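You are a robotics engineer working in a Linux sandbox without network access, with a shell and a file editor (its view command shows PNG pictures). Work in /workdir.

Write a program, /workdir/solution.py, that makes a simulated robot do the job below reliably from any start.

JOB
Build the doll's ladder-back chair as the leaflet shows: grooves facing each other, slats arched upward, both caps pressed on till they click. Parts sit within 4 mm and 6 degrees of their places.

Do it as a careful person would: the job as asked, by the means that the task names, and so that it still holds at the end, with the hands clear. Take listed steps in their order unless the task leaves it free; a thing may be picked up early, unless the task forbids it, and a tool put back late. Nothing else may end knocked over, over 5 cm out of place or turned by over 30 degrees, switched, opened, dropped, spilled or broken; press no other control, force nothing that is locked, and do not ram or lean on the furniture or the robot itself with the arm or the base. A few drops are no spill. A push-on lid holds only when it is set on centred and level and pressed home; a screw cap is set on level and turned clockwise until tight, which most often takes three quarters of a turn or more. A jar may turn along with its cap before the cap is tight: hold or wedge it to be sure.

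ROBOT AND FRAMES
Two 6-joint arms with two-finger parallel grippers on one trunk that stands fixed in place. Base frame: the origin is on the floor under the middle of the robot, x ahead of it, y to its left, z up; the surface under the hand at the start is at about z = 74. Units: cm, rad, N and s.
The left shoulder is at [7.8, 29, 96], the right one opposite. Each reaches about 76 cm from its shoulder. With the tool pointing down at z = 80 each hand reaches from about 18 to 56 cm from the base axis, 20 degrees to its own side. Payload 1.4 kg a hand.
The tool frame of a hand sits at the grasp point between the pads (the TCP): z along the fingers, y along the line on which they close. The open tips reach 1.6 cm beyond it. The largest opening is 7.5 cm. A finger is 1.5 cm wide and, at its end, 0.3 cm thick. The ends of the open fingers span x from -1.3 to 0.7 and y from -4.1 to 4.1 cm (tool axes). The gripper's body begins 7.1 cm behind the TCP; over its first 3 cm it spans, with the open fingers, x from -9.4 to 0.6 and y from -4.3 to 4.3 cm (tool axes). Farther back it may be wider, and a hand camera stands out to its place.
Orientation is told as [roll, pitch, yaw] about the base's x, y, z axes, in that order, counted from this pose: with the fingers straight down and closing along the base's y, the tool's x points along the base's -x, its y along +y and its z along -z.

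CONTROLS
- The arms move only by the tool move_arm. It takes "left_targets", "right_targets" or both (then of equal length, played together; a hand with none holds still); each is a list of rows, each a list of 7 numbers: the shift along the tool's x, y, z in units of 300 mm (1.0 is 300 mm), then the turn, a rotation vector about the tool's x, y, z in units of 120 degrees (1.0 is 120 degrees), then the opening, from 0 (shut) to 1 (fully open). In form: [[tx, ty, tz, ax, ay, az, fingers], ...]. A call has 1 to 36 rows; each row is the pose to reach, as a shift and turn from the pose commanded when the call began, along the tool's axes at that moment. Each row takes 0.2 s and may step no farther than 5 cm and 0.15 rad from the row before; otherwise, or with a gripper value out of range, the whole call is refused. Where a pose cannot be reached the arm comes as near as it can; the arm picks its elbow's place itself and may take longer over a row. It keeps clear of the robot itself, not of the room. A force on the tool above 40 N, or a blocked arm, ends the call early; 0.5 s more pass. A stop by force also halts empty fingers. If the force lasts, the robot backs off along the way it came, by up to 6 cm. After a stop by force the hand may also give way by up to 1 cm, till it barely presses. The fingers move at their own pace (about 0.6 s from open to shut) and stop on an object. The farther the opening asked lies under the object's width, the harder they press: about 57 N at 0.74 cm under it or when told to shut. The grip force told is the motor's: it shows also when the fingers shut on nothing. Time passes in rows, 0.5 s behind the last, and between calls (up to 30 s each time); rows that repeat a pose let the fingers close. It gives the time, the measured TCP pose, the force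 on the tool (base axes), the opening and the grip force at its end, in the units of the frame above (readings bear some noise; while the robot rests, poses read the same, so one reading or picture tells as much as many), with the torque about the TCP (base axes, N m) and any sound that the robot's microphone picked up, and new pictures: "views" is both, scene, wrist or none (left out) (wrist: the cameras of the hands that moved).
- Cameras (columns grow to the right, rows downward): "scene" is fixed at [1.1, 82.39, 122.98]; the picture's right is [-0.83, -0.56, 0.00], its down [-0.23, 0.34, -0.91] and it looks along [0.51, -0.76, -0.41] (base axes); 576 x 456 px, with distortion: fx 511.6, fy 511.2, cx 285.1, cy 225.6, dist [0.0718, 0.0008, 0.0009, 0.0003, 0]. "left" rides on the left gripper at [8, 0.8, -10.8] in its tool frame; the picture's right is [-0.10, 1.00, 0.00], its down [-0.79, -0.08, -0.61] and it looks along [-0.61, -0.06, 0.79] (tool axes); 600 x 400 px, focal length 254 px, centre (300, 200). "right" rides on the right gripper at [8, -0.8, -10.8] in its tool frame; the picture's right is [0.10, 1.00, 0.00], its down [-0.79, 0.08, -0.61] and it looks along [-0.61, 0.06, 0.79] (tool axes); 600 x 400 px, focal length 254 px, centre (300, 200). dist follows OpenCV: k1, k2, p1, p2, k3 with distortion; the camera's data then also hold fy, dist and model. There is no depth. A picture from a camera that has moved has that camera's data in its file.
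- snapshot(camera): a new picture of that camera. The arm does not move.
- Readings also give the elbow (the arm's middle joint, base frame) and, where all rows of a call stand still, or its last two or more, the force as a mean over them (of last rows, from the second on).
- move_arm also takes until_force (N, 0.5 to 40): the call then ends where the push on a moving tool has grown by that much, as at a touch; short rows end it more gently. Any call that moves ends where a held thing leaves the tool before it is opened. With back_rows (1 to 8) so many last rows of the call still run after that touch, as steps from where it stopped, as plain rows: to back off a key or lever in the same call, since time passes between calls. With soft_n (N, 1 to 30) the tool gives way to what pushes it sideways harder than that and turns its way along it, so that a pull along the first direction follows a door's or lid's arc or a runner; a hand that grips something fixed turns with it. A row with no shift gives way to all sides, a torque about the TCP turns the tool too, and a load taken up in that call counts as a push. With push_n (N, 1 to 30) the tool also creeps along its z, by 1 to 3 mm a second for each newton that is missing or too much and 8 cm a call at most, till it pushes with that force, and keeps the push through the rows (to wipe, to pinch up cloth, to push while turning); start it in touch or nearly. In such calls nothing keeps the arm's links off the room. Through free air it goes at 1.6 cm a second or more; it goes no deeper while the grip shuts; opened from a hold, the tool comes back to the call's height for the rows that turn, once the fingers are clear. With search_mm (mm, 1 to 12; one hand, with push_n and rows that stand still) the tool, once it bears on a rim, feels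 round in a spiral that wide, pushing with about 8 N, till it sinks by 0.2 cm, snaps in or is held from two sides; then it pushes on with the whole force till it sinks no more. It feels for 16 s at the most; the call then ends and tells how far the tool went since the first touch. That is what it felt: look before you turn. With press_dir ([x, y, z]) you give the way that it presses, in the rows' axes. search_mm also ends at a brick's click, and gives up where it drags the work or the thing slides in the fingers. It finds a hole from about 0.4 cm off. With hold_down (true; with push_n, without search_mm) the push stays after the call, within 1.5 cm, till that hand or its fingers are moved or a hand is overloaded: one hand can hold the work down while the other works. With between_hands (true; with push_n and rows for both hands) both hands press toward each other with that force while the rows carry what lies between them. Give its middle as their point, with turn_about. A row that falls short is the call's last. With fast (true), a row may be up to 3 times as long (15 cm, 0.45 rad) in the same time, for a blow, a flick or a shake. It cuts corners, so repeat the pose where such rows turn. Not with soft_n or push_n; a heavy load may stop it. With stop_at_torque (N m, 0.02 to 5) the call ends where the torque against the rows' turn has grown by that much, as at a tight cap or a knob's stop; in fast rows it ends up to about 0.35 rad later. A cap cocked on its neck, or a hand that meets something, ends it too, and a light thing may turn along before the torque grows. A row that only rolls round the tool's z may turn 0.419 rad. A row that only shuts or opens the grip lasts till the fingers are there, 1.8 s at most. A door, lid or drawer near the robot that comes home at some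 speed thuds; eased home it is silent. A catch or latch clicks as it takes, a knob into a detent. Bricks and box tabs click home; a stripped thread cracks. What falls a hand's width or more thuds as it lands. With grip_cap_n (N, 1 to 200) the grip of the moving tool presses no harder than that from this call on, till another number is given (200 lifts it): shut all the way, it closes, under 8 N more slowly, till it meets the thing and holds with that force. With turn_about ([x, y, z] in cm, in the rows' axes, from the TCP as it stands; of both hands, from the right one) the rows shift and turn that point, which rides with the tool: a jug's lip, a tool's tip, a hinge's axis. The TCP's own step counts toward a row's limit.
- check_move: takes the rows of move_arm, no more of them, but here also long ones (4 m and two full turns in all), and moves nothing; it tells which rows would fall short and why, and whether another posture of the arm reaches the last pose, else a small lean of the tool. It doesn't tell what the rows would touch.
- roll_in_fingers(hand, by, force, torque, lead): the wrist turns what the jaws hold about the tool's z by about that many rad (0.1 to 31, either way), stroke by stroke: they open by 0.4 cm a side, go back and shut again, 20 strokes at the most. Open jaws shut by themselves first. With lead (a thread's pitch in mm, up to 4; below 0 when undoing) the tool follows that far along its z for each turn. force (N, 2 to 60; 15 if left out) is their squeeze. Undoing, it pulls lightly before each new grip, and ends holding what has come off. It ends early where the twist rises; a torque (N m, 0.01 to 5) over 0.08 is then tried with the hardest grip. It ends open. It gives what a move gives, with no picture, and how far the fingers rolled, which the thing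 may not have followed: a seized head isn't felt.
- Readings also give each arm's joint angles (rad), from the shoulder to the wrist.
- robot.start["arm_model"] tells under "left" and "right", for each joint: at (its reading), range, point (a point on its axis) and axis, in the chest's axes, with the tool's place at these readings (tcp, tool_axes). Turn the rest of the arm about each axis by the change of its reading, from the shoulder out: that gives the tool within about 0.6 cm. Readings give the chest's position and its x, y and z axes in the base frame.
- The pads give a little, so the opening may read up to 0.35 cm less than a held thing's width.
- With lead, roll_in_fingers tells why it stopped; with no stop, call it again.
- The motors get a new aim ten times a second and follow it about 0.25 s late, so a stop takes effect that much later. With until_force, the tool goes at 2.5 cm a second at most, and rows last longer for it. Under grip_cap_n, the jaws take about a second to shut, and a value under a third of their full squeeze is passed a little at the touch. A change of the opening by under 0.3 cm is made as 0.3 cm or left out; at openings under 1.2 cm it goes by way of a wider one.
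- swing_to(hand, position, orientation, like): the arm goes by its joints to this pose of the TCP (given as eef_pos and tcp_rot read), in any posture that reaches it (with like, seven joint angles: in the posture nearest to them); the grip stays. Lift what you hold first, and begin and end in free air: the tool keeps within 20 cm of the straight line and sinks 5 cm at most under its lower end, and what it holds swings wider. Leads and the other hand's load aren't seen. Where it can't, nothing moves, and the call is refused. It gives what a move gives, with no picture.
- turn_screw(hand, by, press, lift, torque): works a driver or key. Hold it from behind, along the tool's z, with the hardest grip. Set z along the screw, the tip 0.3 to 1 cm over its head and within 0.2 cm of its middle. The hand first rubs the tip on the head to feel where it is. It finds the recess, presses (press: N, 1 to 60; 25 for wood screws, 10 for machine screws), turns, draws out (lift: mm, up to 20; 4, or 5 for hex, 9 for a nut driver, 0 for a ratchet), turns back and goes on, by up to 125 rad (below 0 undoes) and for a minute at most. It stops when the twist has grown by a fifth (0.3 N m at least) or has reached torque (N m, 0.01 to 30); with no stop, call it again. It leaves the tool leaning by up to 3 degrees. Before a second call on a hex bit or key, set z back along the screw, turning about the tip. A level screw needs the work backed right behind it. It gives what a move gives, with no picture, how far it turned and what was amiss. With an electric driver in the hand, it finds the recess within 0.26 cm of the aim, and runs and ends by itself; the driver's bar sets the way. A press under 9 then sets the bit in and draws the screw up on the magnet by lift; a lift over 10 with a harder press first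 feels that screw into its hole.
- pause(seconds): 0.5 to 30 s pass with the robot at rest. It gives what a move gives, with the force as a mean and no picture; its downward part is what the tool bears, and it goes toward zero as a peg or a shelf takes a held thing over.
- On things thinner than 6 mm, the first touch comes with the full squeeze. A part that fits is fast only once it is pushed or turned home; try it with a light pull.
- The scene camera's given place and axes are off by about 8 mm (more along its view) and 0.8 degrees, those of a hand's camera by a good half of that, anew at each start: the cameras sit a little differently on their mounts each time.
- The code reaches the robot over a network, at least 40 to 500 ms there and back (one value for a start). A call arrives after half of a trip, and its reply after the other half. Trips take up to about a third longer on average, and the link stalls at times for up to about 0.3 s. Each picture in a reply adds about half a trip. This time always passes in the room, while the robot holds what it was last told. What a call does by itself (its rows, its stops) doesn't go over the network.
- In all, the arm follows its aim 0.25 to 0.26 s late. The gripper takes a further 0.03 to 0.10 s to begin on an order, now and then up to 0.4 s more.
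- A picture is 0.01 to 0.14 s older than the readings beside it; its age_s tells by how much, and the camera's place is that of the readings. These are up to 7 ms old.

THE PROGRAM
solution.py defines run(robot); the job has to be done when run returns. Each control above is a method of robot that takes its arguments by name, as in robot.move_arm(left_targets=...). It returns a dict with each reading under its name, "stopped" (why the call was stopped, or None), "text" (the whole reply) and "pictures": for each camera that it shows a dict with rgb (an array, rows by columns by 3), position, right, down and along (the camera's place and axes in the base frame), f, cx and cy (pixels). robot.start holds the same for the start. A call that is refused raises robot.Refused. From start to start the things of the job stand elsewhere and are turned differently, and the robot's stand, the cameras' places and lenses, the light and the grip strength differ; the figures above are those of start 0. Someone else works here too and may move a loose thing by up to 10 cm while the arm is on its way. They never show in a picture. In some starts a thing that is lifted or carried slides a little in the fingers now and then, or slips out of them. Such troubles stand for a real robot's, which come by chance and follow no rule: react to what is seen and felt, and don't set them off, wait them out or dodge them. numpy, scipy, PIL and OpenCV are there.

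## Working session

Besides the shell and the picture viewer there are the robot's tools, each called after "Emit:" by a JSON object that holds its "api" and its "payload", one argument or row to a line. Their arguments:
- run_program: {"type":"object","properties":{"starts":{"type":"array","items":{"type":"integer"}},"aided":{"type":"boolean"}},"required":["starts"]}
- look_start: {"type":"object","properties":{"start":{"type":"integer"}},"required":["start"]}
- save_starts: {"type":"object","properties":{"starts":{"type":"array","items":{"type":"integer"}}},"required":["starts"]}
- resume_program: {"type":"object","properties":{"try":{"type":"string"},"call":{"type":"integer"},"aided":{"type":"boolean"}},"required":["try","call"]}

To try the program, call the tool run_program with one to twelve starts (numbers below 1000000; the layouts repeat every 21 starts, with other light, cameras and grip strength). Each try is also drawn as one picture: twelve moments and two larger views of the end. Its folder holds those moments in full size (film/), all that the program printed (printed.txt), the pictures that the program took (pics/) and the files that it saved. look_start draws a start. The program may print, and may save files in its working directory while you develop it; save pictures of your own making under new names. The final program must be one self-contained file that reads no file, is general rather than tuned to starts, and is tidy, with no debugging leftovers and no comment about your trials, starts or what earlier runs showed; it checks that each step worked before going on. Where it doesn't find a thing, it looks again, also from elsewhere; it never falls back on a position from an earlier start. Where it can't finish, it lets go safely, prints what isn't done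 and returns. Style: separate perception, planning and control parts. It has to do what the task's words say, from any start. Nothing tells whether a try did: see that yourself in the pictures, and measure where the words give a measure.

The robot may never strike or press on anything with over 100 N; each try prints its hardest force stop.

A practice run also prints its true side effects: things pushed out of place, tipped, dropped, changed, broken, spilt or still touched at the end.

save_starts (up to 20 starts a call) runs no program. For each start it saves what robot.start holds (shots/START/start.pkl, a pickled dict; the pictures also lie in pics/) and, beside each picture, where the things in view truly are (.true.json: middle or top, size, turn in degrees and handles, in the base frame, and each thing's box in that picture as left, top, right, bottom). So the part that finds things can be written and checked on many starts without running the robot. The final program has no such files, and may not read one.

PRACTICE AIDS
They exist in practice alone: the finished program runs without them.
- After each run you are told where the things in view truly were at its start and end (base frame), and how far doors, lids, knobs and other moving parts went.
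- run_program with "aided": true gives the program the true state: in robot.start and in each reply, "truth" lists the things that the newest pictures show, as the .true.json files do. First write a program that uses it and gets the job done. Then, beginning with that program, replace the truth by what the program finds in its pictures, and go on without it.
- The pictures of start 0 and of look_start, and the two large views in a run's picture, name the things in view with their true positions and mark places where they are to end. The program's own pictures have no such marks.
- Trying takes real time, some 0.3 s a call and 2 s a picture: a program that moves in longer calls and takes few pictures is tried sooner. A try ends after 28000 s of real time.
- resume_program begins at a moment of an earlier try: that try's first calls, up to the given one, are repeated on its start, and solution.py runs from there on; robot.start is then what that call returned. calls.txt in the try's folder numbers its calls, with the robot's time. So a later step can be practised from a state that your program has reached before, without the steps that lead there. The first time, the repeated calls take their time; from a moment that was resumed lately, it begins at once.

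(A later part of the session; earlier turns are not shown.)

```bash
cd /workdir && wc -l src/*.py dev/*.py && cat src/p0_geometry.py src/p1_models.py
```

```text
   119 src/p0_geometry.py
   236 src/p1_models.py
   403 src/p2_perception.py
   219 src/p2b_scene.py
    67 src/p3a_kin.py
   335 src/p3b_planner.py
   117 src/p4_control.py
   253 src/p5_handling.py
   236 src/p6_job.py
    26 dev/b1.py
    15 dev/b2.py
    26 dev/ba.py
    89 dev/base.py
    11 dev/c1.py
    18 dev/c2.py
    32 dev/c3.py
    58 dev/c4.py
     7 dev/calls.py
    30 dev/d1.py
    12 dev/d2.py
    38 dev/e1.py
    50 dev/e2.py
    66 dev/e3.py
    63 dev/e4.py
    58 dev/e5.py
    43 dev/fake.py
    15 dev/j1.py
    16 dev/k1.py
     7 dev/lag.py
    34 dev/lib.py
    17 dev/mont.py
    15 dev/plot.py
    13 dev/r1.py
    28 dev/r2.py
    12 dev/show.py
    13 dev/t.py
    15 dev/t1.py
    25 dev/t10.py
    15 dev/t11.py
    18 dev/t12.py
    10 dev/t2.py
    12 dev/t3.py
    42 dev/t4.py
    16 dev/t5.py
    12 dev/t6.py
     9 dev/t7.py
    11 dev/t8.py
    21 dev/t9.py
    93 dev/toy.py
    17 dev/truth.py
   247 dev/vis0.py
    52 dev/wrap.py
    19 dev/x_body.py
    10 dev/x_meet.py
    43 dev/x_post.py
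     5 dev/x_survey.py
  3489 total
"""Builds the doll's ladder-back chair with two arms.

The parts of this file, in order: geometry, models, perception, planning,
control and the job itself. Lengths are in cm, forces in N, joint angles in
rad and all other angles in degrees. A pose is a 4 x 4 matrix.
"""
import itertools
import re
from collections import namedtuple
from functools import cached_property

import cv2
import numpy as np
from scipy.spatial import ConvexHull
from scipy.spatial.distance import cdist
from scipy.spatial.transform import Rotation

SIDES = ('left', 'right')
TABLE_Z = 74.0


class Trouble(Exception):
    """A step did not work out; the message says how."""


def other_side(side):
    return SIDES[1 - SIDES.index(side)]


# =============================================================================
# Geometry
# =============================================================================

FINGERS_DOWN = np.diag([-1.0, 1.0, -1.0, 1.0])
X, Y, Z = np.eye(3)


def pose(rotation, position):
    T = np.eye(4)
    T[:3, :3], T[:3, 3] = rotation, position
    return T


def shift(x=0.0, y=0.0, z=0.0):
    return pose(np.eye(3), (x, y, z))


def from_twist(twist):
    """The pose of a shift and a rotation vector (rad), given as six numbers."""
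    return pose(cv2.Rodrigues(np.array(twist[3:], float))[0], twist[:3])


def to_twist(T):
    return np.r_[T[:3, 3], Rotation.from_matrix(T[:3, :3]).as_rotvec()]


def turn(axis, degrees):
    return pose(cv2.Rodrigues(unit(axis) * np.radians(degrees))[0], 0.0)


def about(point, T):
    """The motion T, carried out about a point instead of the origin."""
    return shift(*point) @ T @ shift(*-np.asarray(point))


def inverse(T):
    return pose(T[:3, :3].T, -T[:3, :3].T @ T[:3, 3])


def apply(T, points):
    return np.asarray(points) @ T[:3, :3].T + T[:3, 3]


def unit(vector):
    return np.asarray(vector, float) / np.linalg.norm(vector)


def heading(vector):
    return np.degrees(np.arctan2(vector[1], vector[0]))


def wrap(degrees):
    return (degrees + 180.0) % 360.0 - 180.0


def tilt(T):
    return np.degrees(np.arccos(np.clip(T[2, 2], -1.0, 1.0)))


def gap(A, B):
    """Distance and angle between two poses."""
    twist = to_twist(inverse(A) @ B)
    return np.linalg.norm(twist[:3]), np.degrees(np.linalg.norm(twist[3:]))


def tool_pose(position, yaw, pitch):
    """Fingers down, then swung up by `pitch` toward the heading `yaw`."""
    return shift(*position) @ turn(Z, yaw) @ turn(Y, -pitch) @ FINGERS_DOWN


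def corners(xs, ys, zs):
    return np.array(list(itertools.product(xs, ys, zs)), float)


def circle(radius, z, count):
    angles = np.arange(count) * 2 * np.pi / count
    return np.c_[radius * np.cos(angles), radius * np.sin(angles), np.full(count, z)]


def raised(T, height):
    return shift(z=height) @ T


def on_table(T):
    return shift(*T[:2, 3], TABLE_Z) @ turn(Z, heading(T[:3, 0]))


def between(A, B, share):
    return A @ from_twist(share * to_twist(inverse(A) @ B))


# =============================================================================
# Models
# =============================================================================
# A part's origin is the middle of its underside. The chair's back is at +y,
# a post's groove faces its +x, and a slat's length lies along its x.

SEAT_Z = 8.5
SOCKET_X, SOCKET_Y = 4.2, 3.59
RECESS_X, RECESS_Y, RECESS_Z = 3.86, (-3.59, 2.11), 7.95
TENON, GROOVE_FOOT, POST_TOP, PIN_TOP = 1.81, 3.8, 14.8, 15.7
SLAT_END, BAND_END, SLAT_HEIGHT = 3.64, 3.43, 3.6
BALL_RADIUS, BALL_Z, COLLAR_RADIUS = 0.94, 1.55, 0.84
PAD_X, PAD_Y = 3.78, 2.78
BOARD_TOP = 0.8

# Where the parts belong: posts, slats and pad in the frame, a cap on its post.
SOCKETS = [shift(m * SOCKET_X, SOCKET_Y, SEAT_Z - TENON) @ turn(Z, 90 + 90 * m) for m in (-1, 1)]
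GROOVES_TOP = shift(0, SOCKET_Y, SEAT_Z - TENON + POST_TOP)
RUNGS = [shift(0, SOCKET_Y, SEAT_Z - TENON + GROOVE_FOOT + level * SLAT_HEIGHT) for level in range(3)]
SEAT = shift(0, np.mean(RECESS_Y), RECESS_Z)
ON_PIN = shift(z=POST_TOP)
EITHER_WAY = [turn(Z, 0), turn(Z, 180)]


class Shape:
    """Convex solids, which hide and block, and the edges that a camera sees."""

    def __init__(self, spacing=0.15):
        self.spacing, self.solids, self.lines = spacing, [], []

    def solid(self, points):
        self.solids.append(np.array(points, float))

    def line(self, *points):
        self.lines += zip(points, points[1:])

    def ring(self, xs, ys, z):
        self.line(*[(xs[i], ys[j], z) for i, j in ((0, 0), (1, 0), (1, 1), (0, 1), (0, 0))])

    def uprights(self, xs, ys, zs):
        for x, y in itertools.product(xs, ys):
            self.line((x, y, zs[0]), (x, y, zs[1]))

    def box(self, xs, ys, zs, rings=(0, 1)):
        self.solid(corners(xs, ys, zs))
        self.uprights(xs, ys, zs)
        for end in rings:
            self.ring(xs, ys, zs[end])

    @cached_property
    def vertices(self):
        return np.vstack(self.solids)

    @cached_property
    def centre(self):
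        return (self.vertices.min(0) + self.vertices.max(0)) / 2

    @cached_property
    def radius(self):
        return np.linalg.norm(self.vertices - self.centre, axis=1).max()

    @cached_property
    def faces(self):
        """The planes of all solids, and the index at which each solid's begin."""
        planes = [np.unique(ConvexHull(solid).equations.round(5), axis=0) for solid in self.solids]
        return np.vstack(planes), np.cumsum([0] + [len(p) for p in planes[:-1]])

    @cached_property
    def skin(self):
        """Points spread over the surface, for distance checks."""
        lines = [(solid[a], solid[b]) for solid in self.solids for face in ConvexHull(solid).simplices
                 for a, b in itertools.combinations(face, 2)]
        points = np.vstack([self.vertices, sample_lines(lines, 0.7)[0]])
        return points[np.unique(np.floor(points / (4 * self.spacing)), axis=0, return_index=True)[1]]

    @cached_property
    def edges(self):
        return sample_lines(self.lines, self.spacing)

    def outline(self, eye):
        """Points on the edges, the step to the next point, and each point's edge."""
        return self.edges

    def distance(self, points):
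        planes, starts = self.faces
        return np.maximum.reduceat(points @ planes[:, :3].T + planes[:, 3], starts, axis=1).min(1)

    def hides(self, eye, points, grow):
        """Which of the points are hidden from the eye, with the solids grown a little."""
        planes, starts = self.faces
        rate = (points - eye) @ planes[:, :3].T + 1e-12
        hit = (grow - planes[:, :3] @ eye - planes[:, 3]) / rate
        enter = np.maximum.reduceat(np.where(rate < 0, hit, -np.inf), starts, axis=1)
        leave = np.minimum.reduceat(np.where(rate > 0, hit, np.inf), starts, axis=1)
        return ((enter < leave) & (enter > 0) & (enter < 1)).any(1)


def sample_lines(lines, spacing):
    lines = np.array(lines, float)
    spans = lines[:, 1] - lines[:, 0]
    counts = np.maximum(1, np.round(np.linalg.norm(spans, axis=1) / spacing)).astype(int)
    edge = np.repeat(np.arange(len(lines)), counts)
    along = np.concatenate([(np.arange(count) + 0.5) / count for count in counts])
    return lines[edge, 0] + along[:, None] * spans[edge], (spans / counts[:, None])[edge], edge


class CapShape(Shape):
    """A ball on a collar; its outline depends on where it is seen from."""

    def __init__(self):
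        super().__init__(0.1)
        self.solid(np.vstack([circle(COLLAR_RADIUS, z, 12) for z in (0, 0.95)]))
        ball = np.vstack([circle(np.cos(a), np.sin(a), 8) for a in np.radians([-70, -35, 0, 35, 70])])
        self.solid(ball * BALL_RADIUS + BALL_Z * Z)

    def outline(self, eye):
        toward = eye - BALL_Z * Z
        sine = min(BALL_RADIUS / np.linalg.norm(toward), 1.0)
        across = unit(np.cross(toward, Z) + 1e-9 * X)
        axes = np.array([across, np.cross(unit(toward), across), unit(toward)])
        ball = BALL_RADIUS * circle(np.sqrt(1 - sine ** 2), sine, 40) @ axes + BALL_Z * Z
        lines = [pair for loop in (ball, circle(COLLAR_RADIUS, 0, 40)) for pair in zip(loop, np.roll(loop, 1, 0))]
        lines += [(foot, foot + 0.95 * Z) for foot in (across * COLLAR_RADIUS, -across * COLLAR_RADIUS)]
        points, steps, edge = sample_lines(lines, self.spacing)
        return points, steps, np.where(edge < 80, edge // 5, edge)


def frame_shape():
    shape = Shape()
    wide, deep, under = 4.99, 4.38, 7.25
    shape.ring((-wide, wide), (-deep, deep), SEAT_Z)
    for z in (SEAT_Z, RECESS_Z):
        shape.ring((-RECESS_X, RECESS_X), RECESS_Y, z)
    shape.line((-wide, 2.82, under), (-wide, -deep, under), (wide, -deep, under), (wide, 2.82, under))
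    shape.line((-3.46, deep, under), (3.46, deep, under))
    shape.solid(corners((-wide, wide), (-deep, deep), (under, RECESS_Z)))
    for m, inner in zip((-1, 1), RECESS_Y):
        shape.solid(corners((-wide, wide), (inner, m * deep), (under, SEAT_Z)))
        shape.solid(corners((m * RECESS_X, m * wide), (-deep, deep), (under, SEAT_Z)))
        shape.ring((m * SOCKET_X - 0.475, m * SOCKET_X + 0.475), (SOCKET_Y - 0.475, SOCKET_Y + 0.475), SEAT_Z)
        shape.uprights([m * wide], (-deep, deep), (under, SEAT_Z))
        shape.box((m * 3.46, m * wide), (2.82, deep), (0, under), rings=[0])
        shape.box((m * 3.84, m * 4.89), (-4.32, -3.15), (0, under), rings=[0])
        shape.solid(corners((m * 4.09, m * 4.51), (-3.15, 2.82), (2.64, 3.29)))
        for x, z in itertools.product((m * 4.09, m * 4.51), (2.64, 3.29)):
            shape.line((x, -3.15, z), (x, 2.82, z))
    for x, ys, zs in ((4.09, (-0.33, 0.1), (2.77, 3.17)), (3.81, (-3.92, -3.45), (4.05, 4.7))):
        shape.solid(corners((-x, x), ys, zs))
        for y, z in itertools.product(ys, zs):
            shape.line((-x, y, z), (x, y, z))
    return shape


def post_shape():
    shape = Shape()
    half, tenon, slot, floor, foot = 0.735, 0.445, 0.26, 0.31, GROOVE_FOOT
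    square = (-half, half)
    shape.box((-tenon, tenon), (-tenon, tenon), (0, TENON), rings=[0])
    shape.ring(square, square, TENON)
    shape.uprights(square, square, (TENON, POST_TOP))
    shape.line((-half, half, POST_TOP), (-half, -half, POST_TOP))
    shape.line((half, slot, foot), (half, -slot, foot))
    shape.solid(corners((-half, floor), square, (TENON, POST_TOP)))
    shape.solid(corners(square, square, (TENON, foot)))
    shape.solid(np.vstack([circle(0.25, z, 8) for z in (POST_TOP, PIN_TOP)]))
    for m in (-1, 1):
        shape.line(*[(x, m * y, POST_TOP) for x, y in ((-half, half), (half, half), (half, slot), (floor, slot))])
        shape.line((half, m * slot, foot), (half, m * slot, POST_TOP))
        shape.solid(corners(square, (m * slot, m * half), (TENON, POST_TOP)))
    return shape


def slat_band(x):
    """The heights of the lower and upper edge of a slat's arched band."""
    arch = 0.5 + 0.5 * np.cos(np.pi * x / BAND_END)
    return np.array([0.9 + 1.17 * arch, 2.08 + 1.27 * arch])


def slat_shape():
    shape = Shape()
    faces, outer = (-0.2, 0.2), 3.84
    for m in (-1, 1):
        shape.solid(corners((m * BAND_END, m * outer), faces, (0, SLAT_HEIGHT)))
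        shape.uprights([m * outer], faces, (0, SLAT_HEIGHT))
        for z, band in zip((0, SLAT_HEIGHT), slat_band(BAND_END)):
            shape.ring((m * BAND_END, m * outer), faces, z)
            shape.uprights([m * BAND_END], faces, (z, band))
    xs = np.linspace(-BAND_END, BAND_END, 13)
    curves = [np.c_[xs, np.full(13, y), zs] for y in faces for zs in slat_band(xs)]
    for curve in curves:
        shape.line(*curve)
    for k in range(12):
        shape.solid(np.vstack([curve[k:k + 2] + [-0.03 * X, 0.03 * X] for curve in curves]))
    return shape


def pad_shape():
    shape = Shape()
    shape.box((-PAD_X, PAD_X), (-PAD_Y, PAD_Y), (0, 0.55))
    shape.box((-3.71, 3.71), (-2.72, 2.72), (0.55, 1.67), rings=[1])
    return shape


def board_shape(holder, racks):
    shape = Shape(0.3)
    shape.solid(corners((-12, 12), (-12.5, 12.5), (0, BOARD_TOP)))
    shape.ring((-12, 12), (-12.5, 12.5), BOARD_TOP)
    for (x, y), long, wide, top in [(holder, 1.27, 1.27, 2.58)] + [(rack, 4.39, 0.73, 1.58) for rack in racks]:
        shape.box((x - long, x + long), (y - wide, y + wide), (BOARD_TOP, top))
    return shape


def finger_shape(m):
    """The finger on the side m of the tool's y, with its pad at y = 0."""
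    shape = Shape()
    front = np.array([(0.62, 0.26, 1.6), (0.72, 0.41, 0.3), (0.72, 0.67, -1.18), (0.75, 2.19, -4.84)]) * (1, m, 1)
    back = np.array([(0.6, 0, 1.6), (-0.57, 0, 1.58), (-2.59, 0, -1.11), (-3.83, 0, -3.14)])
    shape.line(*front[::-1], *back)
    shape.solid(np.vstack([front[:3], front[:3] * (1, 0, 1), back[:3], back[:3] + 0.26 * m * Y]))
    shape.solid(np.vstack([front[2:], front[2:] * (1, 0, 1), back[2:], back[2:] + 0.5 * m * Y,
                           corners((-7.0, 0.7), (0, 2.5 * m), [-7.0]), [(0.7, 2.5 * m, -5.8)]]))
    return shape


def palm_shape(camera):
    """The gripper's body with the wrist, the camera and its stalk."""
    shape = Shape(0.3)
    shape.solid(corners((-9.4, 0.6), (-4.3, 4.3), (-10.2, -7.0)))
    shape.solid(corners((-7.0, 0.7), (-3.5, 3.5), (-7.0, -6.0)))
    shape.solid(np.vstack([circle(4.0, z, 8) for z in (-21, -10)]) - 4.4 * X)
    lens = apply(camera, corners((-1.2, 1.2), (-1.2, 1.2), (-2.2, 0.6)))
    shape.solid(lens)
    shape.solid(np.vstack([corners(*[(c - 0.6, c + 0.6) for c in end]) for end in ((-1.5, 0, -13), lens.mean(0))]))
    return shape
```

```bash
cd /workdir && cat src/p2_perception.py
```

```text
# =============================================================================
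# Perception
# =============================================================================

def spread(x=0.0, y=0.0, z=0.0, roll=0.0, pitch=0.0, yaw=0.0):
    """Standard deviations of a pose."""
    return np.r_[x, y, z, np.radians([roll, pitch, yaw])] + 1e-4


def loose(distance, angle):
    return spread(distance, distance, distance, angle, angle, angle)


def flat(distance, angle):
    return spread(distance, distance, yaw=angle)


def read_pose(reply, side):
    rotation = Rotation.from_euler('xyz', reply[side + '_tcp_rot']).as_matrix()
    return pose(rotation, reply[side + '_eef_pos']) @ FINGERS_DOWN


def camera_pose(picture):
    axes = np.array([picture['right'], picture['down'], picture['along']]).T
    return from_twist(to_twist(pose(axes, picture['position'])))


class Node:
    """A pose that rides on another node's, perhaps with a shape."""

    def __init__(self, kind, parent=None, T=np.eye(4), shape=None):
        self.kind, self.parent, self.T, self.shape = kind, parent, T, shape
        self.slot = None        # its six rows in the scene's covariance
        self.known = False      # whether its pose is believed at present

    @property
    def world(self):
        return self.T if self.parent is None else self.parent.world @ self.T

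    @property
    def position(self):
        return self.world[:3, 3]

    @property
    def centre(self):
        return apply(self.world, self.shape.centre)

    @property
    def vertices(self):
        return apply(self.world, self.shape.vertices)

    @property
    def lineage(self):
        return [self] + (self.parent.lineage if self.parent else [])

    @property
    def held(self):
        return any(node.kind == 'tool' for node in self.lineage)

    def seen_from(self, other):
        return inverse(other.world) @ self.world


class Hand:
    """A gripper: its pose as read, a steady and a drifting error on that, and its camera."""

    def __init__(self, start, side):
        self.read = Node('reading', None, read_pose(start, side))
        self.bias = Node('bias', self.read)
        self.tcp = Node('tool', self.bias)
        self.mount = inverse(self.read.T) @ camera_pose(start['pictures'][side])
        self.camera = Node('camera', self.tcp, self.mount)
        self.fingers = [Node('finger', self.tcp, shape=finger_shape(m)) for m in (-1, 1)]
        self.palm = Node('palm', self.tcp, shape=palm_shape(self.mount))
        self.open_to(start[side + '_width'])

    def open_to(self, width):
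        self.width = width
        for m, finger in zip((-1, 1), self.fingers):
            finger.T = shift(y=m * width / 2)


class View:
    """One picture of a hand's camera."""

    DIRECTIONS = 12

    def __init__(self, picture, camera):
        self.image = np.asarray(picture['rgb'], np.float32)
        self.camera, self.focal = camera, picture['f']
        self.middle = np.array([picture['cx'], picture['cy']]) - 0.5
        self.size = np.array(self.image.shape[1::-1])

    def project(self, points):
        """Pixels of the points, and which of them lie in the picture."""
        local = apply(inverse(self.camera.world), points)
        pixels = local[..., :2] / np.maximum(local[..., 2:], 0.1) * self.focal + self.middle
        return pixels, (local[..., 2] > 2) & ((pixels > 3) & (pixels < self.size - 4)).all(-1)

    def index(self, pixels):
        whole = np.clip(pixels + 0.5, 0, self.size - 1).astype(int)
        return whole[..., 1], whole[..., 0]

    @cached_property
    def tints(self):
        """Maps in which the wooden parts, the boards and the pad stand out, whatever the light."""
        red, green, blue = np.log(cv2.GaussianBlur(self.image, (0, 0), 1.0) + 4).transpose(2, 0, 1)
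        return {'wood': (red - green) / 0.2, 'board': (green - red) / 0.12, 'pad': (blue - green) / 0.18}

    @cached_property
    def edge_distance(self):
        """For each direction, how far each pixel is from an edge that runs that way."""
        image = cv2.GaussianBlur(np.log(self.image + 25), (0, 0), 0.8)
        slopes = [cv2.Sobel(image, -1, *order) / 8 for order in ((1, 0), (0, 1))]
        channel = (slopes[0] ** 2 + slopes[1] ** 2).argmax(2)[..., None]
        gx, gy = [np.take_along_axis(slope, channel, 2)[..., 0] for slope in slopes]
        edges = cv2.Canny((gx * 1e4).astype(np.int16), (gy * 1e4).astype(np.int16), 170, 340, L2gradient=True) > 0
        angle = np.arctan2(gy, gx)
        masks = [edges & (np.abs(np.sin(angle - k * np.pi / self.DIRECTIONS)) < 0.33) for k in range(self.DIRECTIONS)]
        return np.array([cv2.distanceTransform((~mask).astype(np.uint8), cv2.DIST_L2, 3) for mask in masks])

    def edges_across(self, pixels, normals, reach):
        """Offsets and strengths of the edges met along each normal."""
        steps = np.arange(-reach - 1, reach + 1.01, 0.5)
        lanes = []
        for aside in (-1, 0, 1):
            starts = pixels + aside * normals[:, ::-1] * (1, -1)
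            grid = (starts[:, None] + steps[:, None] * normals[:, None]).astype(np.float32)
            lanes.append(cv2.remap(self.image, grid, None, cv2.INTER_CUBIC, borderMode=cv2.BORDER_REPLICATE))
        profile = sum(lanes) / 3
        slope = np.linalg.norm(profile[:, 2:] - profile[:, :-2], axis=2)
        askew = np.linalg.norm(lanes[2] - lanes[0], axis=2)[:, 2:-2] / 2
        before, here, after = slope[:, :-2], slope[:, 1:-1], slope[:, 2:]
        offsets = steps[2:-2] + 0.25 * np.clip((after - before) / np.maximum(2 * here - before - after, 1e-6), -1, 1)
        contrast = (here / (np.linalg.norm(profile[:, 2:-2], axis=2) + 30)) ** 2
        is_edge = (here > before) & (here >= after) & (askew < 0.55 * here)
        return offsets, np.where(is_edge, contrast / (contrast + 0.08 ** 2), 0)


class Trace:
    """The visible part of a thing's outline, where it is expected in a view."""

    def __init__(self, view, thing, blockers):
        self.view, self.thing = view, thing
        world, eye = thing.world, view.camera.position
        local, steps, edge = thing.shape.outline(apply(inverse(world), eye))
        points = apply(world, local)
        pixels, shown = view.project(points)
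        along = view.project(apply(world, local + steps))[0] - pixels
        length = np.linalg.norm(along, axis=1)
        keep = np.flatnonzero(shown & (length > 0.05))
        keep = keep[~hidden(eye, points[keep], blockers)]
        self.points, self.pixels, self.edge = points[keep], pixels[keep], edge[keep]
        self.normals = along[keep, ::-1] * (-1, 1) / length[keep, None]
        self.weights = np.minimum(length[keep] / 2, 1)
        # Errors along one edge are alike, so a long edge counts for less than its length.
        self.votes = self.weights / (1 + np.bincount(self.edge, self.weights)[self.edge] / 15)
        angles = np.arctan2(self.normals[:, 1], self.normals[:, 0])
        self.directions = np.round(angles / np.pi * View.DIRECTIONS).astype(int) % View.DIRECTIONS

    def jacobian(self, toward, size):
        """How far the pixels move along `toward` for a change in each pose of the scene."""
        camera = self.view.camera.world
        local = apply(inverse(camera), self.points)
        toward = np.broadcast_to(toward, self.pixels.shape)
        pull = np.c_[toward, -(toward * local[:, :2]).sum(1) / local[:, 2]] * self.view.focal / local[:, 2:]
        pull = pull @ camera[:3, :3].T
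        J = np.zeros((len(pull), size))
        for sign, nodes in ((1, self.thing.lineage), (-1, self.view.camera.lineage)):
            for node in nodes:
                if node.slot is not None:
                    W = node.world
                    J[:, node.slot] += sign * np.c_[pull @ W[:3, :3], np.cross(self.points - W[:3, 3], pull) @ W[:3, :3]]
        return J

    def confirmed(self):
        """How much of the outline has an edge of the picture on it."""
        if not len(self.pixels):
            return 0.0
        offsets, strengths = self.view.edges_across(self.pixels, self.normals, 2)
        return nearest_edges(offsets, strengths, 0.0, 0.7)[1] @ self.weights


def hidden(eye, points, blockers):
    result = np.zeros(len(points), bool)
    rays = points - eye
    rays /= np.linalg.norm(rays, axis=1, keepdims=True)
    for node in blockers:
        near = np.linalg.norm(np.cross(rays, node.centre - eye), axis=1) < node.shape.radius + 0.3
        near = np.flatnonzero(near & ~result)
        if len(near):
            to_local = inverse(node.world)
            grow = 0.15 if node.kind in ('finger', 'palm') else -0.02
            result[near] = node.shape.hides(apply(to_local, eye), apply(to_local, points[near]), grow)
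    return result


def nearest_edges(offsets, strengths, expected, blur):
    """The offset of the edge near each expected one, and how sure it is that there is one."""
    votes = strengths * np.exp(-0.5 * ((offsets - np.reshape(expected, (-1, 1))) / blur) ** 2)
    total = votes.sum(1)
    return (votes * offsets).sum(1) / (total + 1e-9), total / (total + 0.15)


class Tracker:
    """A Kalman filter over the poses of hands, cameras and things, fed by edges in pictures."""

    DRIFT = loose(0.45, 1.0)
    IN_HAND = spread(0.15, 0.05, 0.15, 0.7, 2.5, 0.7)
    FAIR_MATCH, SURE_MATCH, CLEAR_MATCH = 0.33, 0.5, 0.62
    ENOUGH_OUTLINE = 12.0

    def __init__(self, start):
        self.nodes, self.things = [], []
        self.covariance = np.zeros((0, 0))
        self.random = np.random.default_rng(0)
        self.hands = {side: Hand(start, side) for side in SIDES}
        self.views = {side: View(start['pictures'][side], self.hands[side].camera) for side in SIDES}
        for hand in self.hands.values():
            self.add(hand.bias, loose(0.4, 2.5))
            self.add(hand.tcp, self.DRIFT)
            self.add(hand.camera, loose(0.35, 0.3))

    def add(self, node, doubt):
        node.slot = slice(6 * len(self.nodes), 6 * len(self.nodes) + 6)
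        self.nodes.append(node)
        self.covariance = np.pad(self.covariance, (0, 6))
        self.loosen(node, doubt)
        return node

    def put(self, node, parent, T, doubt, frame=None):
        """Gives a node a new pose and forgets what was known of the old one."""
        node.parent, node.T, node.known = parent, T, True
        self.covariance[node.slot, :] = self.covariance[:, node.slot] = 0
        self.loosen(node, doubt, frame)

    def loosen(self, node, doubt, frame=None):
        """Allows that a node has moved, along and about the axes of `frame` (its own if none)."""
        F = np.eye(4) if frame is None else inverse(node.world) @ frame
        A = np.kron(np.eye(2), F[:3, :3])
        A[:3, 3:] = np.cross(F[:3, 3], F[:3, :3].T).T
        self.covariance[node.slot, node.slot] += A * doubt ** 2 @ A.T

    def jolt(self, thing, hard=1.0):
        """Allows that a thing has moved in the ways that its hold leaves open."""
        if thing.parent is None:
            self.loosen(thing, hard * flat(0.3, 2.5), shift(*thing.centre))
        elif thing.parent.kind == 'tool':
            self.loosen(thing, hard * self.IN_HAND / 2, thing.parent.world)
        else:
            self.loosen(thing, min(hard, 1.0) * loose(0.02, 0.6))

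    def save(self):
        return self.covariance.copy(), [(node.parent, node.T, node.known) for node in self.nodes]

    def restore(self, saved):
        self.covariance = saved[0].copy()
        for node, state in zip(self.nodes, saved[1]):
            node.parent, node.T, node.known = state

    def follow(self, reply, moved):
        """Takes in the readings after a hand has moved; older pictures no longer hold."""
        self.views = {}
        for side, hand in self.hands.items():
            now = read_pose(reply, side)
            distance, angle = gap(hand.read.T, now)
            kept = np.exp(-(0.2 * (side == moved) + distance + angle / 3) / 40)
            hand.read.T, hand.tcp.T = now, from_twist(kept * to_twist(hand.tcp.T))
            self.covariance[hand.tcp.slot, :] *= kept
            self.covariance[:, hand.tcp.slot] *= kept
            self.loosen(hand.tcp, self.DRIFT * np.sqrt(1 - kept ** 2))
            hand.open_to(reply[side + '_width'])

    def see(self, side, picture):
        hand = self.hands[side]
        hand.read.T = camera_pose(picture) @ inverse(hand.mount)
        self.views[side] = View(picture, hand.camera)

    def blockers(self):
        grippers = [node for hand in self.hands.values() for node in hand.fingers + [hand.palm]]
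        return grippers + [thing for thing in self.things if thing.known]

    def traces(self, views, things, blockers=None):
        blockers = self.blockers() if blockers is None else blockers
        traces = [Trace(view, thing, blockers) for view in views for thing in things]
        return [trace for trace in traces if len(trace.points)]

    def match(self, views, thing):
        """The share of a thing's outline that the views confirm; None if too little of it shows."""
        traces = self.traces(views, [thing])
        length = sum(trace.weights.sum() for trace in traces)
        return sum(trace.confirmed() for trace in traces) / length if length > self.ENOUGH_OUTLINE else None

    def evidence(self, views, things):
        """Grows with the outline that the views confirm and shrinks with the outline that they don't."""
        return sum(trace.confirmed() - 0.4 * trace.weights.sum() for trace in self.traces(views, things))

    def _root(self):
        values, vectors = np.linalg.eigh(self.covariance)
        return vectors * np.sqrt(np.maximum(values, 0))

    def _nudge(self, change):
        for node in self.nodes:
            node.T = node.T @ from_twist(change[node.slot])

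    def _search(self, traces, root):
        """Tries many likely changes and returns the one that lays the outlines best on edges."""
        weights = np.concatenate([trace.votes for trace in traces])
        chosen = np.sort(self.random.choice(len(weights), 260, p=weights / weights.sum()))
        moves = np.stack([np.vstack([t.jacobian(axis, len(root)) for t in traces])[chosen] @ root for axis in np.eye(2)], 1)
        _, sizes, modes = np.linalg.svd(moves.reshape(-1, len(root)) / np.sqrt(len(chosen)), full_matrices=False)
        modes, sizes = modes[sizes > 0.6], sizes[sizes > 0.6]
        if not len(sizes):
            return np.zeros(len(root))
        moves = (moves @ modes.T).reshape(-1, len(sizes)).T
        pixels = np.vstack([trace.pixels for trace in traces])[chosen]
        directions = np.concatenate([trace.directions for trace in traces])[chosen]
        views = list(dict.fromkeys(trace.view for trace in traces))
        which = np.concatenate([np.full(len(t.points), views.index(t.view)) for t in traces])[chosen]
        maps = np.array([view.edge_distance for view in views])
        trials = self.random.normal(size=(3000, len(sizes))) * self.random.uniform(0.3, 1.3, (3000, 1))
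        for blur in np.geomspace(np.clip(sizes[0] / 2, 1.5, 6), 1.2, 8 if sizes[0] > 3 else 4):
            rows, columns = views[0].index(pixels + (trials @ moves).reshape(len(trials), -1, 2))
            scores = (1 / (1 + (maps[which, directions, rows, columns] / blur) ** 2)).mean(1)
            best = trials[np.argsort(0.003 * (trials ** 2).sum(1) - scores)[:80]]
            scatter = self.random.normal(size=(12 * len(best), len(sizes))) / np.hypot(2 * sizes / blur, 2)
            trials = np.vstack([best, np.repeat(best, 12, 0) + scatter])
        return best[0] @ modes

    def fit(self, views, things, blockers=None):
        """Updates all poses from the outlines of these things in these views."""
        traces, root = self.traces(views, things, blockers), self._root()
        if sum(trace.weights.sum() for trace in traces) < self.ENOUGH_OUTLINE:
            return
        change = self._search(traces, root)
        self._nudge(root @ change)
        information = prior = np.eye(len(root))
        for blur in (1.6, 1.0, 0.7):
            traces = self.traces(views, things, blockers)
            if not traces:
                break
            J = np.vstack([trace.jacobian(trace.normals, len(root)) for trace in traces]) @ root
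            found = [t.view.edges_across(t.pixels, t.normals, np.ceil(3 * blur)) for t in traces]
            offsets, strengths = (np.vstack(part) for part in zip(*found))
            weights = np.concatenate([trace.votes for trace in traces])
            step = np.zeros(len(root))
            for _ in range(6):
                misses, sure = nearest_edges(offsets, strengths, J @ step, blur)
                weighted = J.T * (weights * sure / (1.3 * blur) ** 2)
                information = prior + weighted @ J
                step = np.linalg.solve(information, weighted @ misses - change)
            change += step
            self._nudge(root @ step)
        self.covariance = root @ np.linalg.solve(information, root.T)

    def _attempt(self, view, group, surprise):
        """Fits a group, allowing for so much unforeseen motion. Gives the matches of those things that show."""
        self.loosen(view.camera.parent, surprise / 3 * self.DRIFT)
        for thing in {node for member in group for node in member.lineage if node.shape}:
            self.jolt(thing, surprise)
        self.fit([view], group)
        matches = {thing: self.match([view], thing) for thing in group}
        return {thing: match for thing, match in matches.items() if match is not None}

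    def _confirm(self, view, group):
        """Fits those things of a group that a view bears out, and gives the matches of all that show."""
        before = self.save()
        matches, best = self._attempt(view, group, 0), self.save()
        for surprise in (3, 6):
            worst = min(matches.values(), default=1.0)
            if worst < self.SURE_MATCH:
                evidence = self.evidence([view], group)
                self.restore(before)
                wider = self._attempt(view, group, surprise)
                if min(wider.values(), default=0.0) > max(self.SURE_MATCH, worst + 0.1) and self.evidence([view], group) > evidence:
                    DBG('surprise', surprise, [(t.kind, round(matches.get(t, 0), 2), round(m, 2)) for t, m in wider.items()])
                    matches, best = wider, self.save()
                self.restore(best)
        self.report += [thing.kind[:2] + (view is self.views.get('left') and 'L' or 'R') + '%02d' % (100 * m) for thing, m in matches.items()]  #DEV
        rest = [thing for thing in group if matches.get(thing, 1.0) >= self.FAIR_MATCH]
        if len(rest) < len(group):
            self.restore(before)
            matches.update(self._confirm(view, rest) if rest else {})
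        return matches

    def track(self, things):
        """Fits the things in the current views, the clearest first. Returns those that are not where they should be."""
        groups, matches = {}, {}
        for trace in self.traces(self.views.values(), things):
            groups.setdefault((trace.view, trace.thing.lineage[-1]), {})[trace.thing] = trace.weights.sum()
        self.report = []  #DEV
        for (view, _), group in sorted(groups.items(), key=lambda item: -sum(item[1].values())):
            for thing, match in self._confirm(view, list(group)).items():
                matches.setdefault(thing, []).append(match)
        return {thing for thing, found in matches.items()
                if max(found) < self.SURE_MATCH and min(found) + max(found) < self.FAIR_MATCH + self.SURE_MATCH}

    def calibrate(self):
        """Finds how each camera sits on its hand, from the fingers in its picture."""
        for side, view in self.views.items():
            self.fit([view], self.hands[side].fingers, blockers=[])
```

```bash
cd /workdir && cat src/p2b_scene.py
```

```text
# One way in which a kind of thing can rest, and how its tint then stands out. `probes` are pairs of points
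# inside and outside it, tried at each of `yaws` every `step` cm; `rests` are the poses that look alike to them.
Pattern = namedtuple('Pattern', 'tint probes yaws step rests doubt')


def border_probes(long, wide, z, margin, count):
    """Pairs of points just inside and just outside a level rectangle."""
    pairs = []
    for m, along in itertools.product((-1, 1), np.linspace(-0.7, 0.7, count)):
        pairs.append([(m * (long + out), along * wide, z) for out in (-margin, margin)])
        pairs.append([(along * long, m * (wide + out), z) for out in (-margin, margin)])
    return np.array(pairs)


def strip_probes(middle, aside, beyond):
    """Pairs of points on the middle line of a strip, and beside it or beyond its ends."""
    pairs = [(point, point + m * aside) for point in middle for m in (-1, 1)]
    return np.array(pairs + [(middle[0], middle[0] - beyond), (middle[-1], middle[-1] + beyond)])


def turned(step, rest=np.eye(4), span=360):
    return [turn(Z, yaw) @ rest for yaw in range(0, span, step)]


def patterns_for(kind):
    askew = spread(0.5, 0.5, 0.4, 7, 7, 7)
    if kind == 'board':
        return [Pattern('board', border_probes(12.25, 12.25, BOARD_TOP, 1.6, 5), range(0, 90, 6), 1.2, turned(90), flat(1, 4))]
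    if kind == 'frame':
        return [Pattern('wood', border_probes(4.7, 4.7, SEAT_Z, 1.4, 4), range(0, 90, 15), 1.0, turned(30), flat(1.6, 9))]
    if kind == 'pad':
        return [Pattern('pad', border_probes(PAD_X, PAD_Y, 1.3, 1.0, 3), range(0, 180, 15), 0.8, turned(45, span=180), flat(0.7, 12))]
    if kind == 'cap':
        rests = [np.eye(4)] + turned(45, shift(-1.25, 0, COLLAR_RADIUS) @ turn(Y, 86))
        return [Pattern('wood', np.stack([circle(0.3, 1.2, 10), circle(2.0, 1.2, 10)], 1), [0], 0.4, rests, flat(0.5, 15))]
    if kind == 'post':
        lying = shift(-PIN_TOP / 2, 0, 0.735) @ turn(Y, 90)
        rests = [rest @ roll for rest in turned(180, lying) for roll in turned(90)]
        middle = apply(lying, np.linspace(1.2, 14.3, 8)[:, None] * Z)
        return [Pattern('wood', strip_probes(middle, 1.9 * Y, 2.5 * X), range(0, 180, 6), 0.6, rests, askew)]
    xs = np.linspace(-3.3, 3.3, 7)
    middle, lying = np.c_[xs, 0 * xs, slat_band(xs).mean(0)], shift(0, -1.8, 0.2) @ turn(X, -90)
    return [Pattern('wood', strip_probes(apply(rest, middle), 1.3 * rest[:3, 2], 1.4 * X), range(0, span, 12), 0.5, [rest], askew)
            for rest, span in ((lying, 360), (np.eye(4), 180))]


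class Scene(Tracker):
    """The things of the job: where they are, and how to find them when they are not known."""

    def __init__(self, start):
        super().__init__(start)
        post, slat, cap = post_shape(), slat_shape(), CapShape()
        racks = [(-5, y) for y in (7, 0, -7)]
        self.frame, self.pad = self._new('frame', frame_shape()), self._new('pad', pad_shape())
        self.posts = [self._new('post', post) for _ in range(2)]
        self.slats = [self._new('slat', slat) for _ in racks]
        self.caps = [self._new('cap', cap) for _ in range(2)]
        self.boards = [self._new('board', board_shape((6, 6), racks)), self._new('board', board_shape((-6, 6), []))]
        self.holders = {'post': [(board, shift(x, 6, BOARD_TOP) @ turn(Z, -90)) for board, x in zip(self.boards[::-1], (-6, 6))],
                        'slat': [(self.boards[0], shift(*rack, BOARD_TOP)) for rack in racks]}
        for part, holder in zip(self.posts + self.slats, self.holders['post'] + self.holders['slat']):
            part.parent, part.T = holder
            self.loosen(part, spread(0.04, 0.04, 0.03, 1 if part.kind == 'slat' else 0.3, 0.3, 0.7))
        self.decoys = []        # places that looked like a part from afar but not from close by

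    def _new(self, kind, shape):
        self.things.append(self.add(Node(kind, shape=shape), spread()))
        return self.things[-1]

    def known(self):
        return [thing for thing in self.things if thing.known]

    def family(self, head):
        """A thing and all that rides on it."""
        return [thing for thing in self.things if head in thing.lineage]

    def fitted(self, parts):
        """Those of the parts that are in the chair, the lowest first."""
        return sorted((part for part in parts if self.frame in part.lineage), key=lambda part: part.position[2])

    def forget(self, head):
        for thing in self.family(head):
            thing.known = False
        head.parent, head.T = None, head.world

    def ground(self, points):
        """The height of the table or board under each point."""
        height = np.full(np.shape(points)[:-1], TABLE_Z)
        for board in self.boards:
            if board.known:
                over = (np.abs(apply(inverse(board.world), points)[..., :2]) < (12, 12.5)).all(-1)
                height = np.where(over, TABLE_Z + BOARD_TOP, height)
        return height

    def vacant(self, part, places):
        """Those of the places (host and pose in it) that no other part of this kind takes up."""
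        others = [thing for thing in self.known() if thing.kind == part.kind and thing is not part]
        return [(host, T) for host, T in places
                if host.known and not any(other.parent is host and gap(other.T, T)[0] < 2.5 for other in others)]

    def places(self, part):
        """Where a part may go in the chair as it stands: pairs of a host and a pose in it."""
        if part.kind == 'post':
            places = self.vacant(part, [(self.frame, socket) for socket in SOCKETS])
        elif part.kind == 'cap':
            places = self.vacant(part, [(post, T) for post in self.fitted(self.posts) for T in turned(20, ON_PIN)])
        else:
            place = RUNGS[(self.fitted(self.slats) + [part]).index(part)] if part.kind == 'slat' else SEAT
            places = [(self.frame, place @ way) for way in EITHER_WAY]
        if self.fitted([part]):
            return [min(places, key=lambda place: np.dot(gap(place[0].world @ place[1], part.world), (100, 1)))]
        return places

    def misfit(self, part):
        """How far, and by what angle, a part in the chair is from its place."""
        (host, place), centre = self.places(part)[0], part.shape.centre
        T = inverse(place) @ part.seen_from(host)
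        return np.linalg.norm(apply(T, centre) - centre), tilt(T) if part.kind == 'cap' else gap(T, np.eye(4))[1]

    def in_grooves(self, slat):
        """The poses at which a slat could have come to rest between the posts."""
        (frame, lowest), doubt = self.places(slat)[0], spread(0.1, 0.1, 0.3, 1, 1.5, 1)
        return [(frame, raised(lowest, height), doubt) for height in np.arange(0, GROOVES_TOP[2, 3] - lowest[2, 3] - 0.4, 0.7)]

    def _niches(self, part):
        """The holders, and the places in the chair, that a lost part could have fallen into."""
        holders = [(host, T @ roll, spread(0.6, 0.15, 0.4, 5, 7, 4)) for host, T in self.vacant(part, self.holders.get(part.kind, []))
                   for roll in turned(90 if part.kind == 'post' else 360)]
        if part.kind == 'slat':
            return holders + (self.in_grooves(part) if len(self.fitted(self.posts)) == 2 and self.frame.known else [])
        if part.kind in ('post', 'cap') and self.frame.known:
            return holders + [(host, T, spread(0.1, 0.1, 0.4, 3, 3, 3)) for host, T in self.places(part)]
        return holders

    def _unexplained(self, view):
        """The pixels that show neither a hand nor a thing that is known."""
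        mask = np.zeros(view.image.shape[:2], np.uint8)
        to_camera = inverse(view.camera.world)
        for node in self.blockers():
            for solid in node.shape.solids if node.kind != 'board' else ():
                points = apply(node.world, solid)
                if apply(to_camera, points)[:, 2].min() > 1:
                    cv2.fillConvexPoly(mask, cv2.convexHull(view.project(points)[0].round().astype(np.int32)), 1)
        return cv2.dilate(mask, np.ones((5, 5))) == 0

    def _spots(self, thing, step, within):
        """Points on all that a thing could rest on, up to some distance from where it was last."""
        spots = corners(np.arange(24, 68, step), np.arange(-62, 62, step), [TABLE_Z])
        spots = spots[np.linalg.norm(spots[:, :2] - thing.centre[:2], axis=1) < within]
        spots[:, 2] = self.ground(spots)
        if thing.kind == 'board':
            return spots[spots[:, 2] == TABLE_Z]
        on_seat = (np.linalg.norm(spots - self.frame.position, axis=1) < 5) & self.frame.known
        return np.vstack([spots, spots[on_seat] + (SEAT_Z + RECESS_Z) / 2 * Z])

    def _sightings(self, view, pattern, spots):
        """The spots at which a pattern stands out in a view, each with how clearly."""
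        tint = np.where(self._unexplained(view), view.tints[pattern.tint], np.nan)
        scores = []
        for yaw in pattern.yaws:
            pixels, shown = view.project(spots[:, None, None] + apply(turn(Z, yaw), pattern.probes))
            values = np.where(shown, tint[view.index(pixels)], np.nan)
            contrast = np.tanh(1.5 * (values[..., 0] - values[..., 1]))
            scores.append(np.nansum(contrast, 1) / np.maximum(np.isfinite(contrast).sum(1) + 1, 0.7 * len(pattern.probes)))
        scores, sightings = np.array(scores), []
        while scores.size and scores.max() > 0.3 and len(sightings) < 4:
            k, best = np.unravel_index(scores.argmax(), scores.shape)
            close = np.linalg.norm(spots - spots[best], axis=1) < np.abs(pattern.probes[..., :2]).max()
            middle = spots[close & (scores[k] > 0.95 * scores[k, best])].mean(0)
            sightings.append((scores[k, best], shift(*middle[:2], spots[best, 2]) @ turn(Z, pattern.yaws[k])))
            scores[:, close] = 0
        return sightings

    def choose(self, thing, options):
        """Fits a thing from each of some supposed places (arguments of `put`) and keeps the best. Gives its match."""
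        before, views, family, outcomes = self.save(), list(self.views.values()), self.family(thing), []
        for number, option in enumerate(options):
            self.restore(before)
            self.put(thing, *option)
            for member in family:
                member.known = True
            for view in sorted(views, key=lambda view: np.linalg.norm(view.camera.position - thing.position)):
                self.fit([view], family)
            outcomes.append((self.evidence(views, family), -number, self.save()))
        _, number, state = max(outcomes)
        self.restore(state)
        matches = [self.match([view], member) for view in views for member in family]
        matches = [match for match in matches if match is not None]
        return (np.mean(matches) + min(matches)) / 2 if matches else 0.0, -number

    def _rest_at(self, thing, T, pattern):
        """Tries each way of resting at a place, and again round the best one. Gives the match."""
        match, number = self.choose(thing, [(None, T @ rest, pattern.doubt, T) for rest in pattern.rests])
        if match > self.FAIR_MATCH / 2:
            T = thing.world @ inverse(pattern.rests[number])
            match, _ = self.choose(thing, [(None, T @ rest, pattern.doubt, T) for rest in pattern.rests])
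        return match

    def find(self, thing, within=np.inf, least=Tracker.SURE_MATCH):
        """Looks for a thing in the current views, up to some distance from where it was last."""
        self.forget(thing)
        before, outcomes = self.save(), [(least, self.save())]
        sightings = [(score, T, pattern) for pattern in patterns_for(thing.kind) for view in self.views.values()
                     for score, T in self._sightings(view, pattern, self._spots(thing, pattern.step, within))]
        for score, T, pattern in [(0, None, None)] + sorted(sightings, key=lambda sighting: -sighting[0])[:6]:
            self.restore(before)
            if pattern:
                match = self._rest_at(thing, T, pattern)
            else:
                match = self.choose(thing, self._niches(thing))[0] if self._niches(thing) else 0.0
            match -= 0.1 * sum(np.linalg.norm(thing.centre - decoy) < 2 for decoy in self.decoys)
            if match > 0.3: DBG('   try', thing.kind, score, match, thing.centre, tilt(thing.world))  #DEV
            outcomes.append((match, self.save()))
            if match > self.CLEAR_MATCH:
                break
        self.restore(max(outcomes, key=lambda outcome: outcome[0])[1])
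        return thing.known
```

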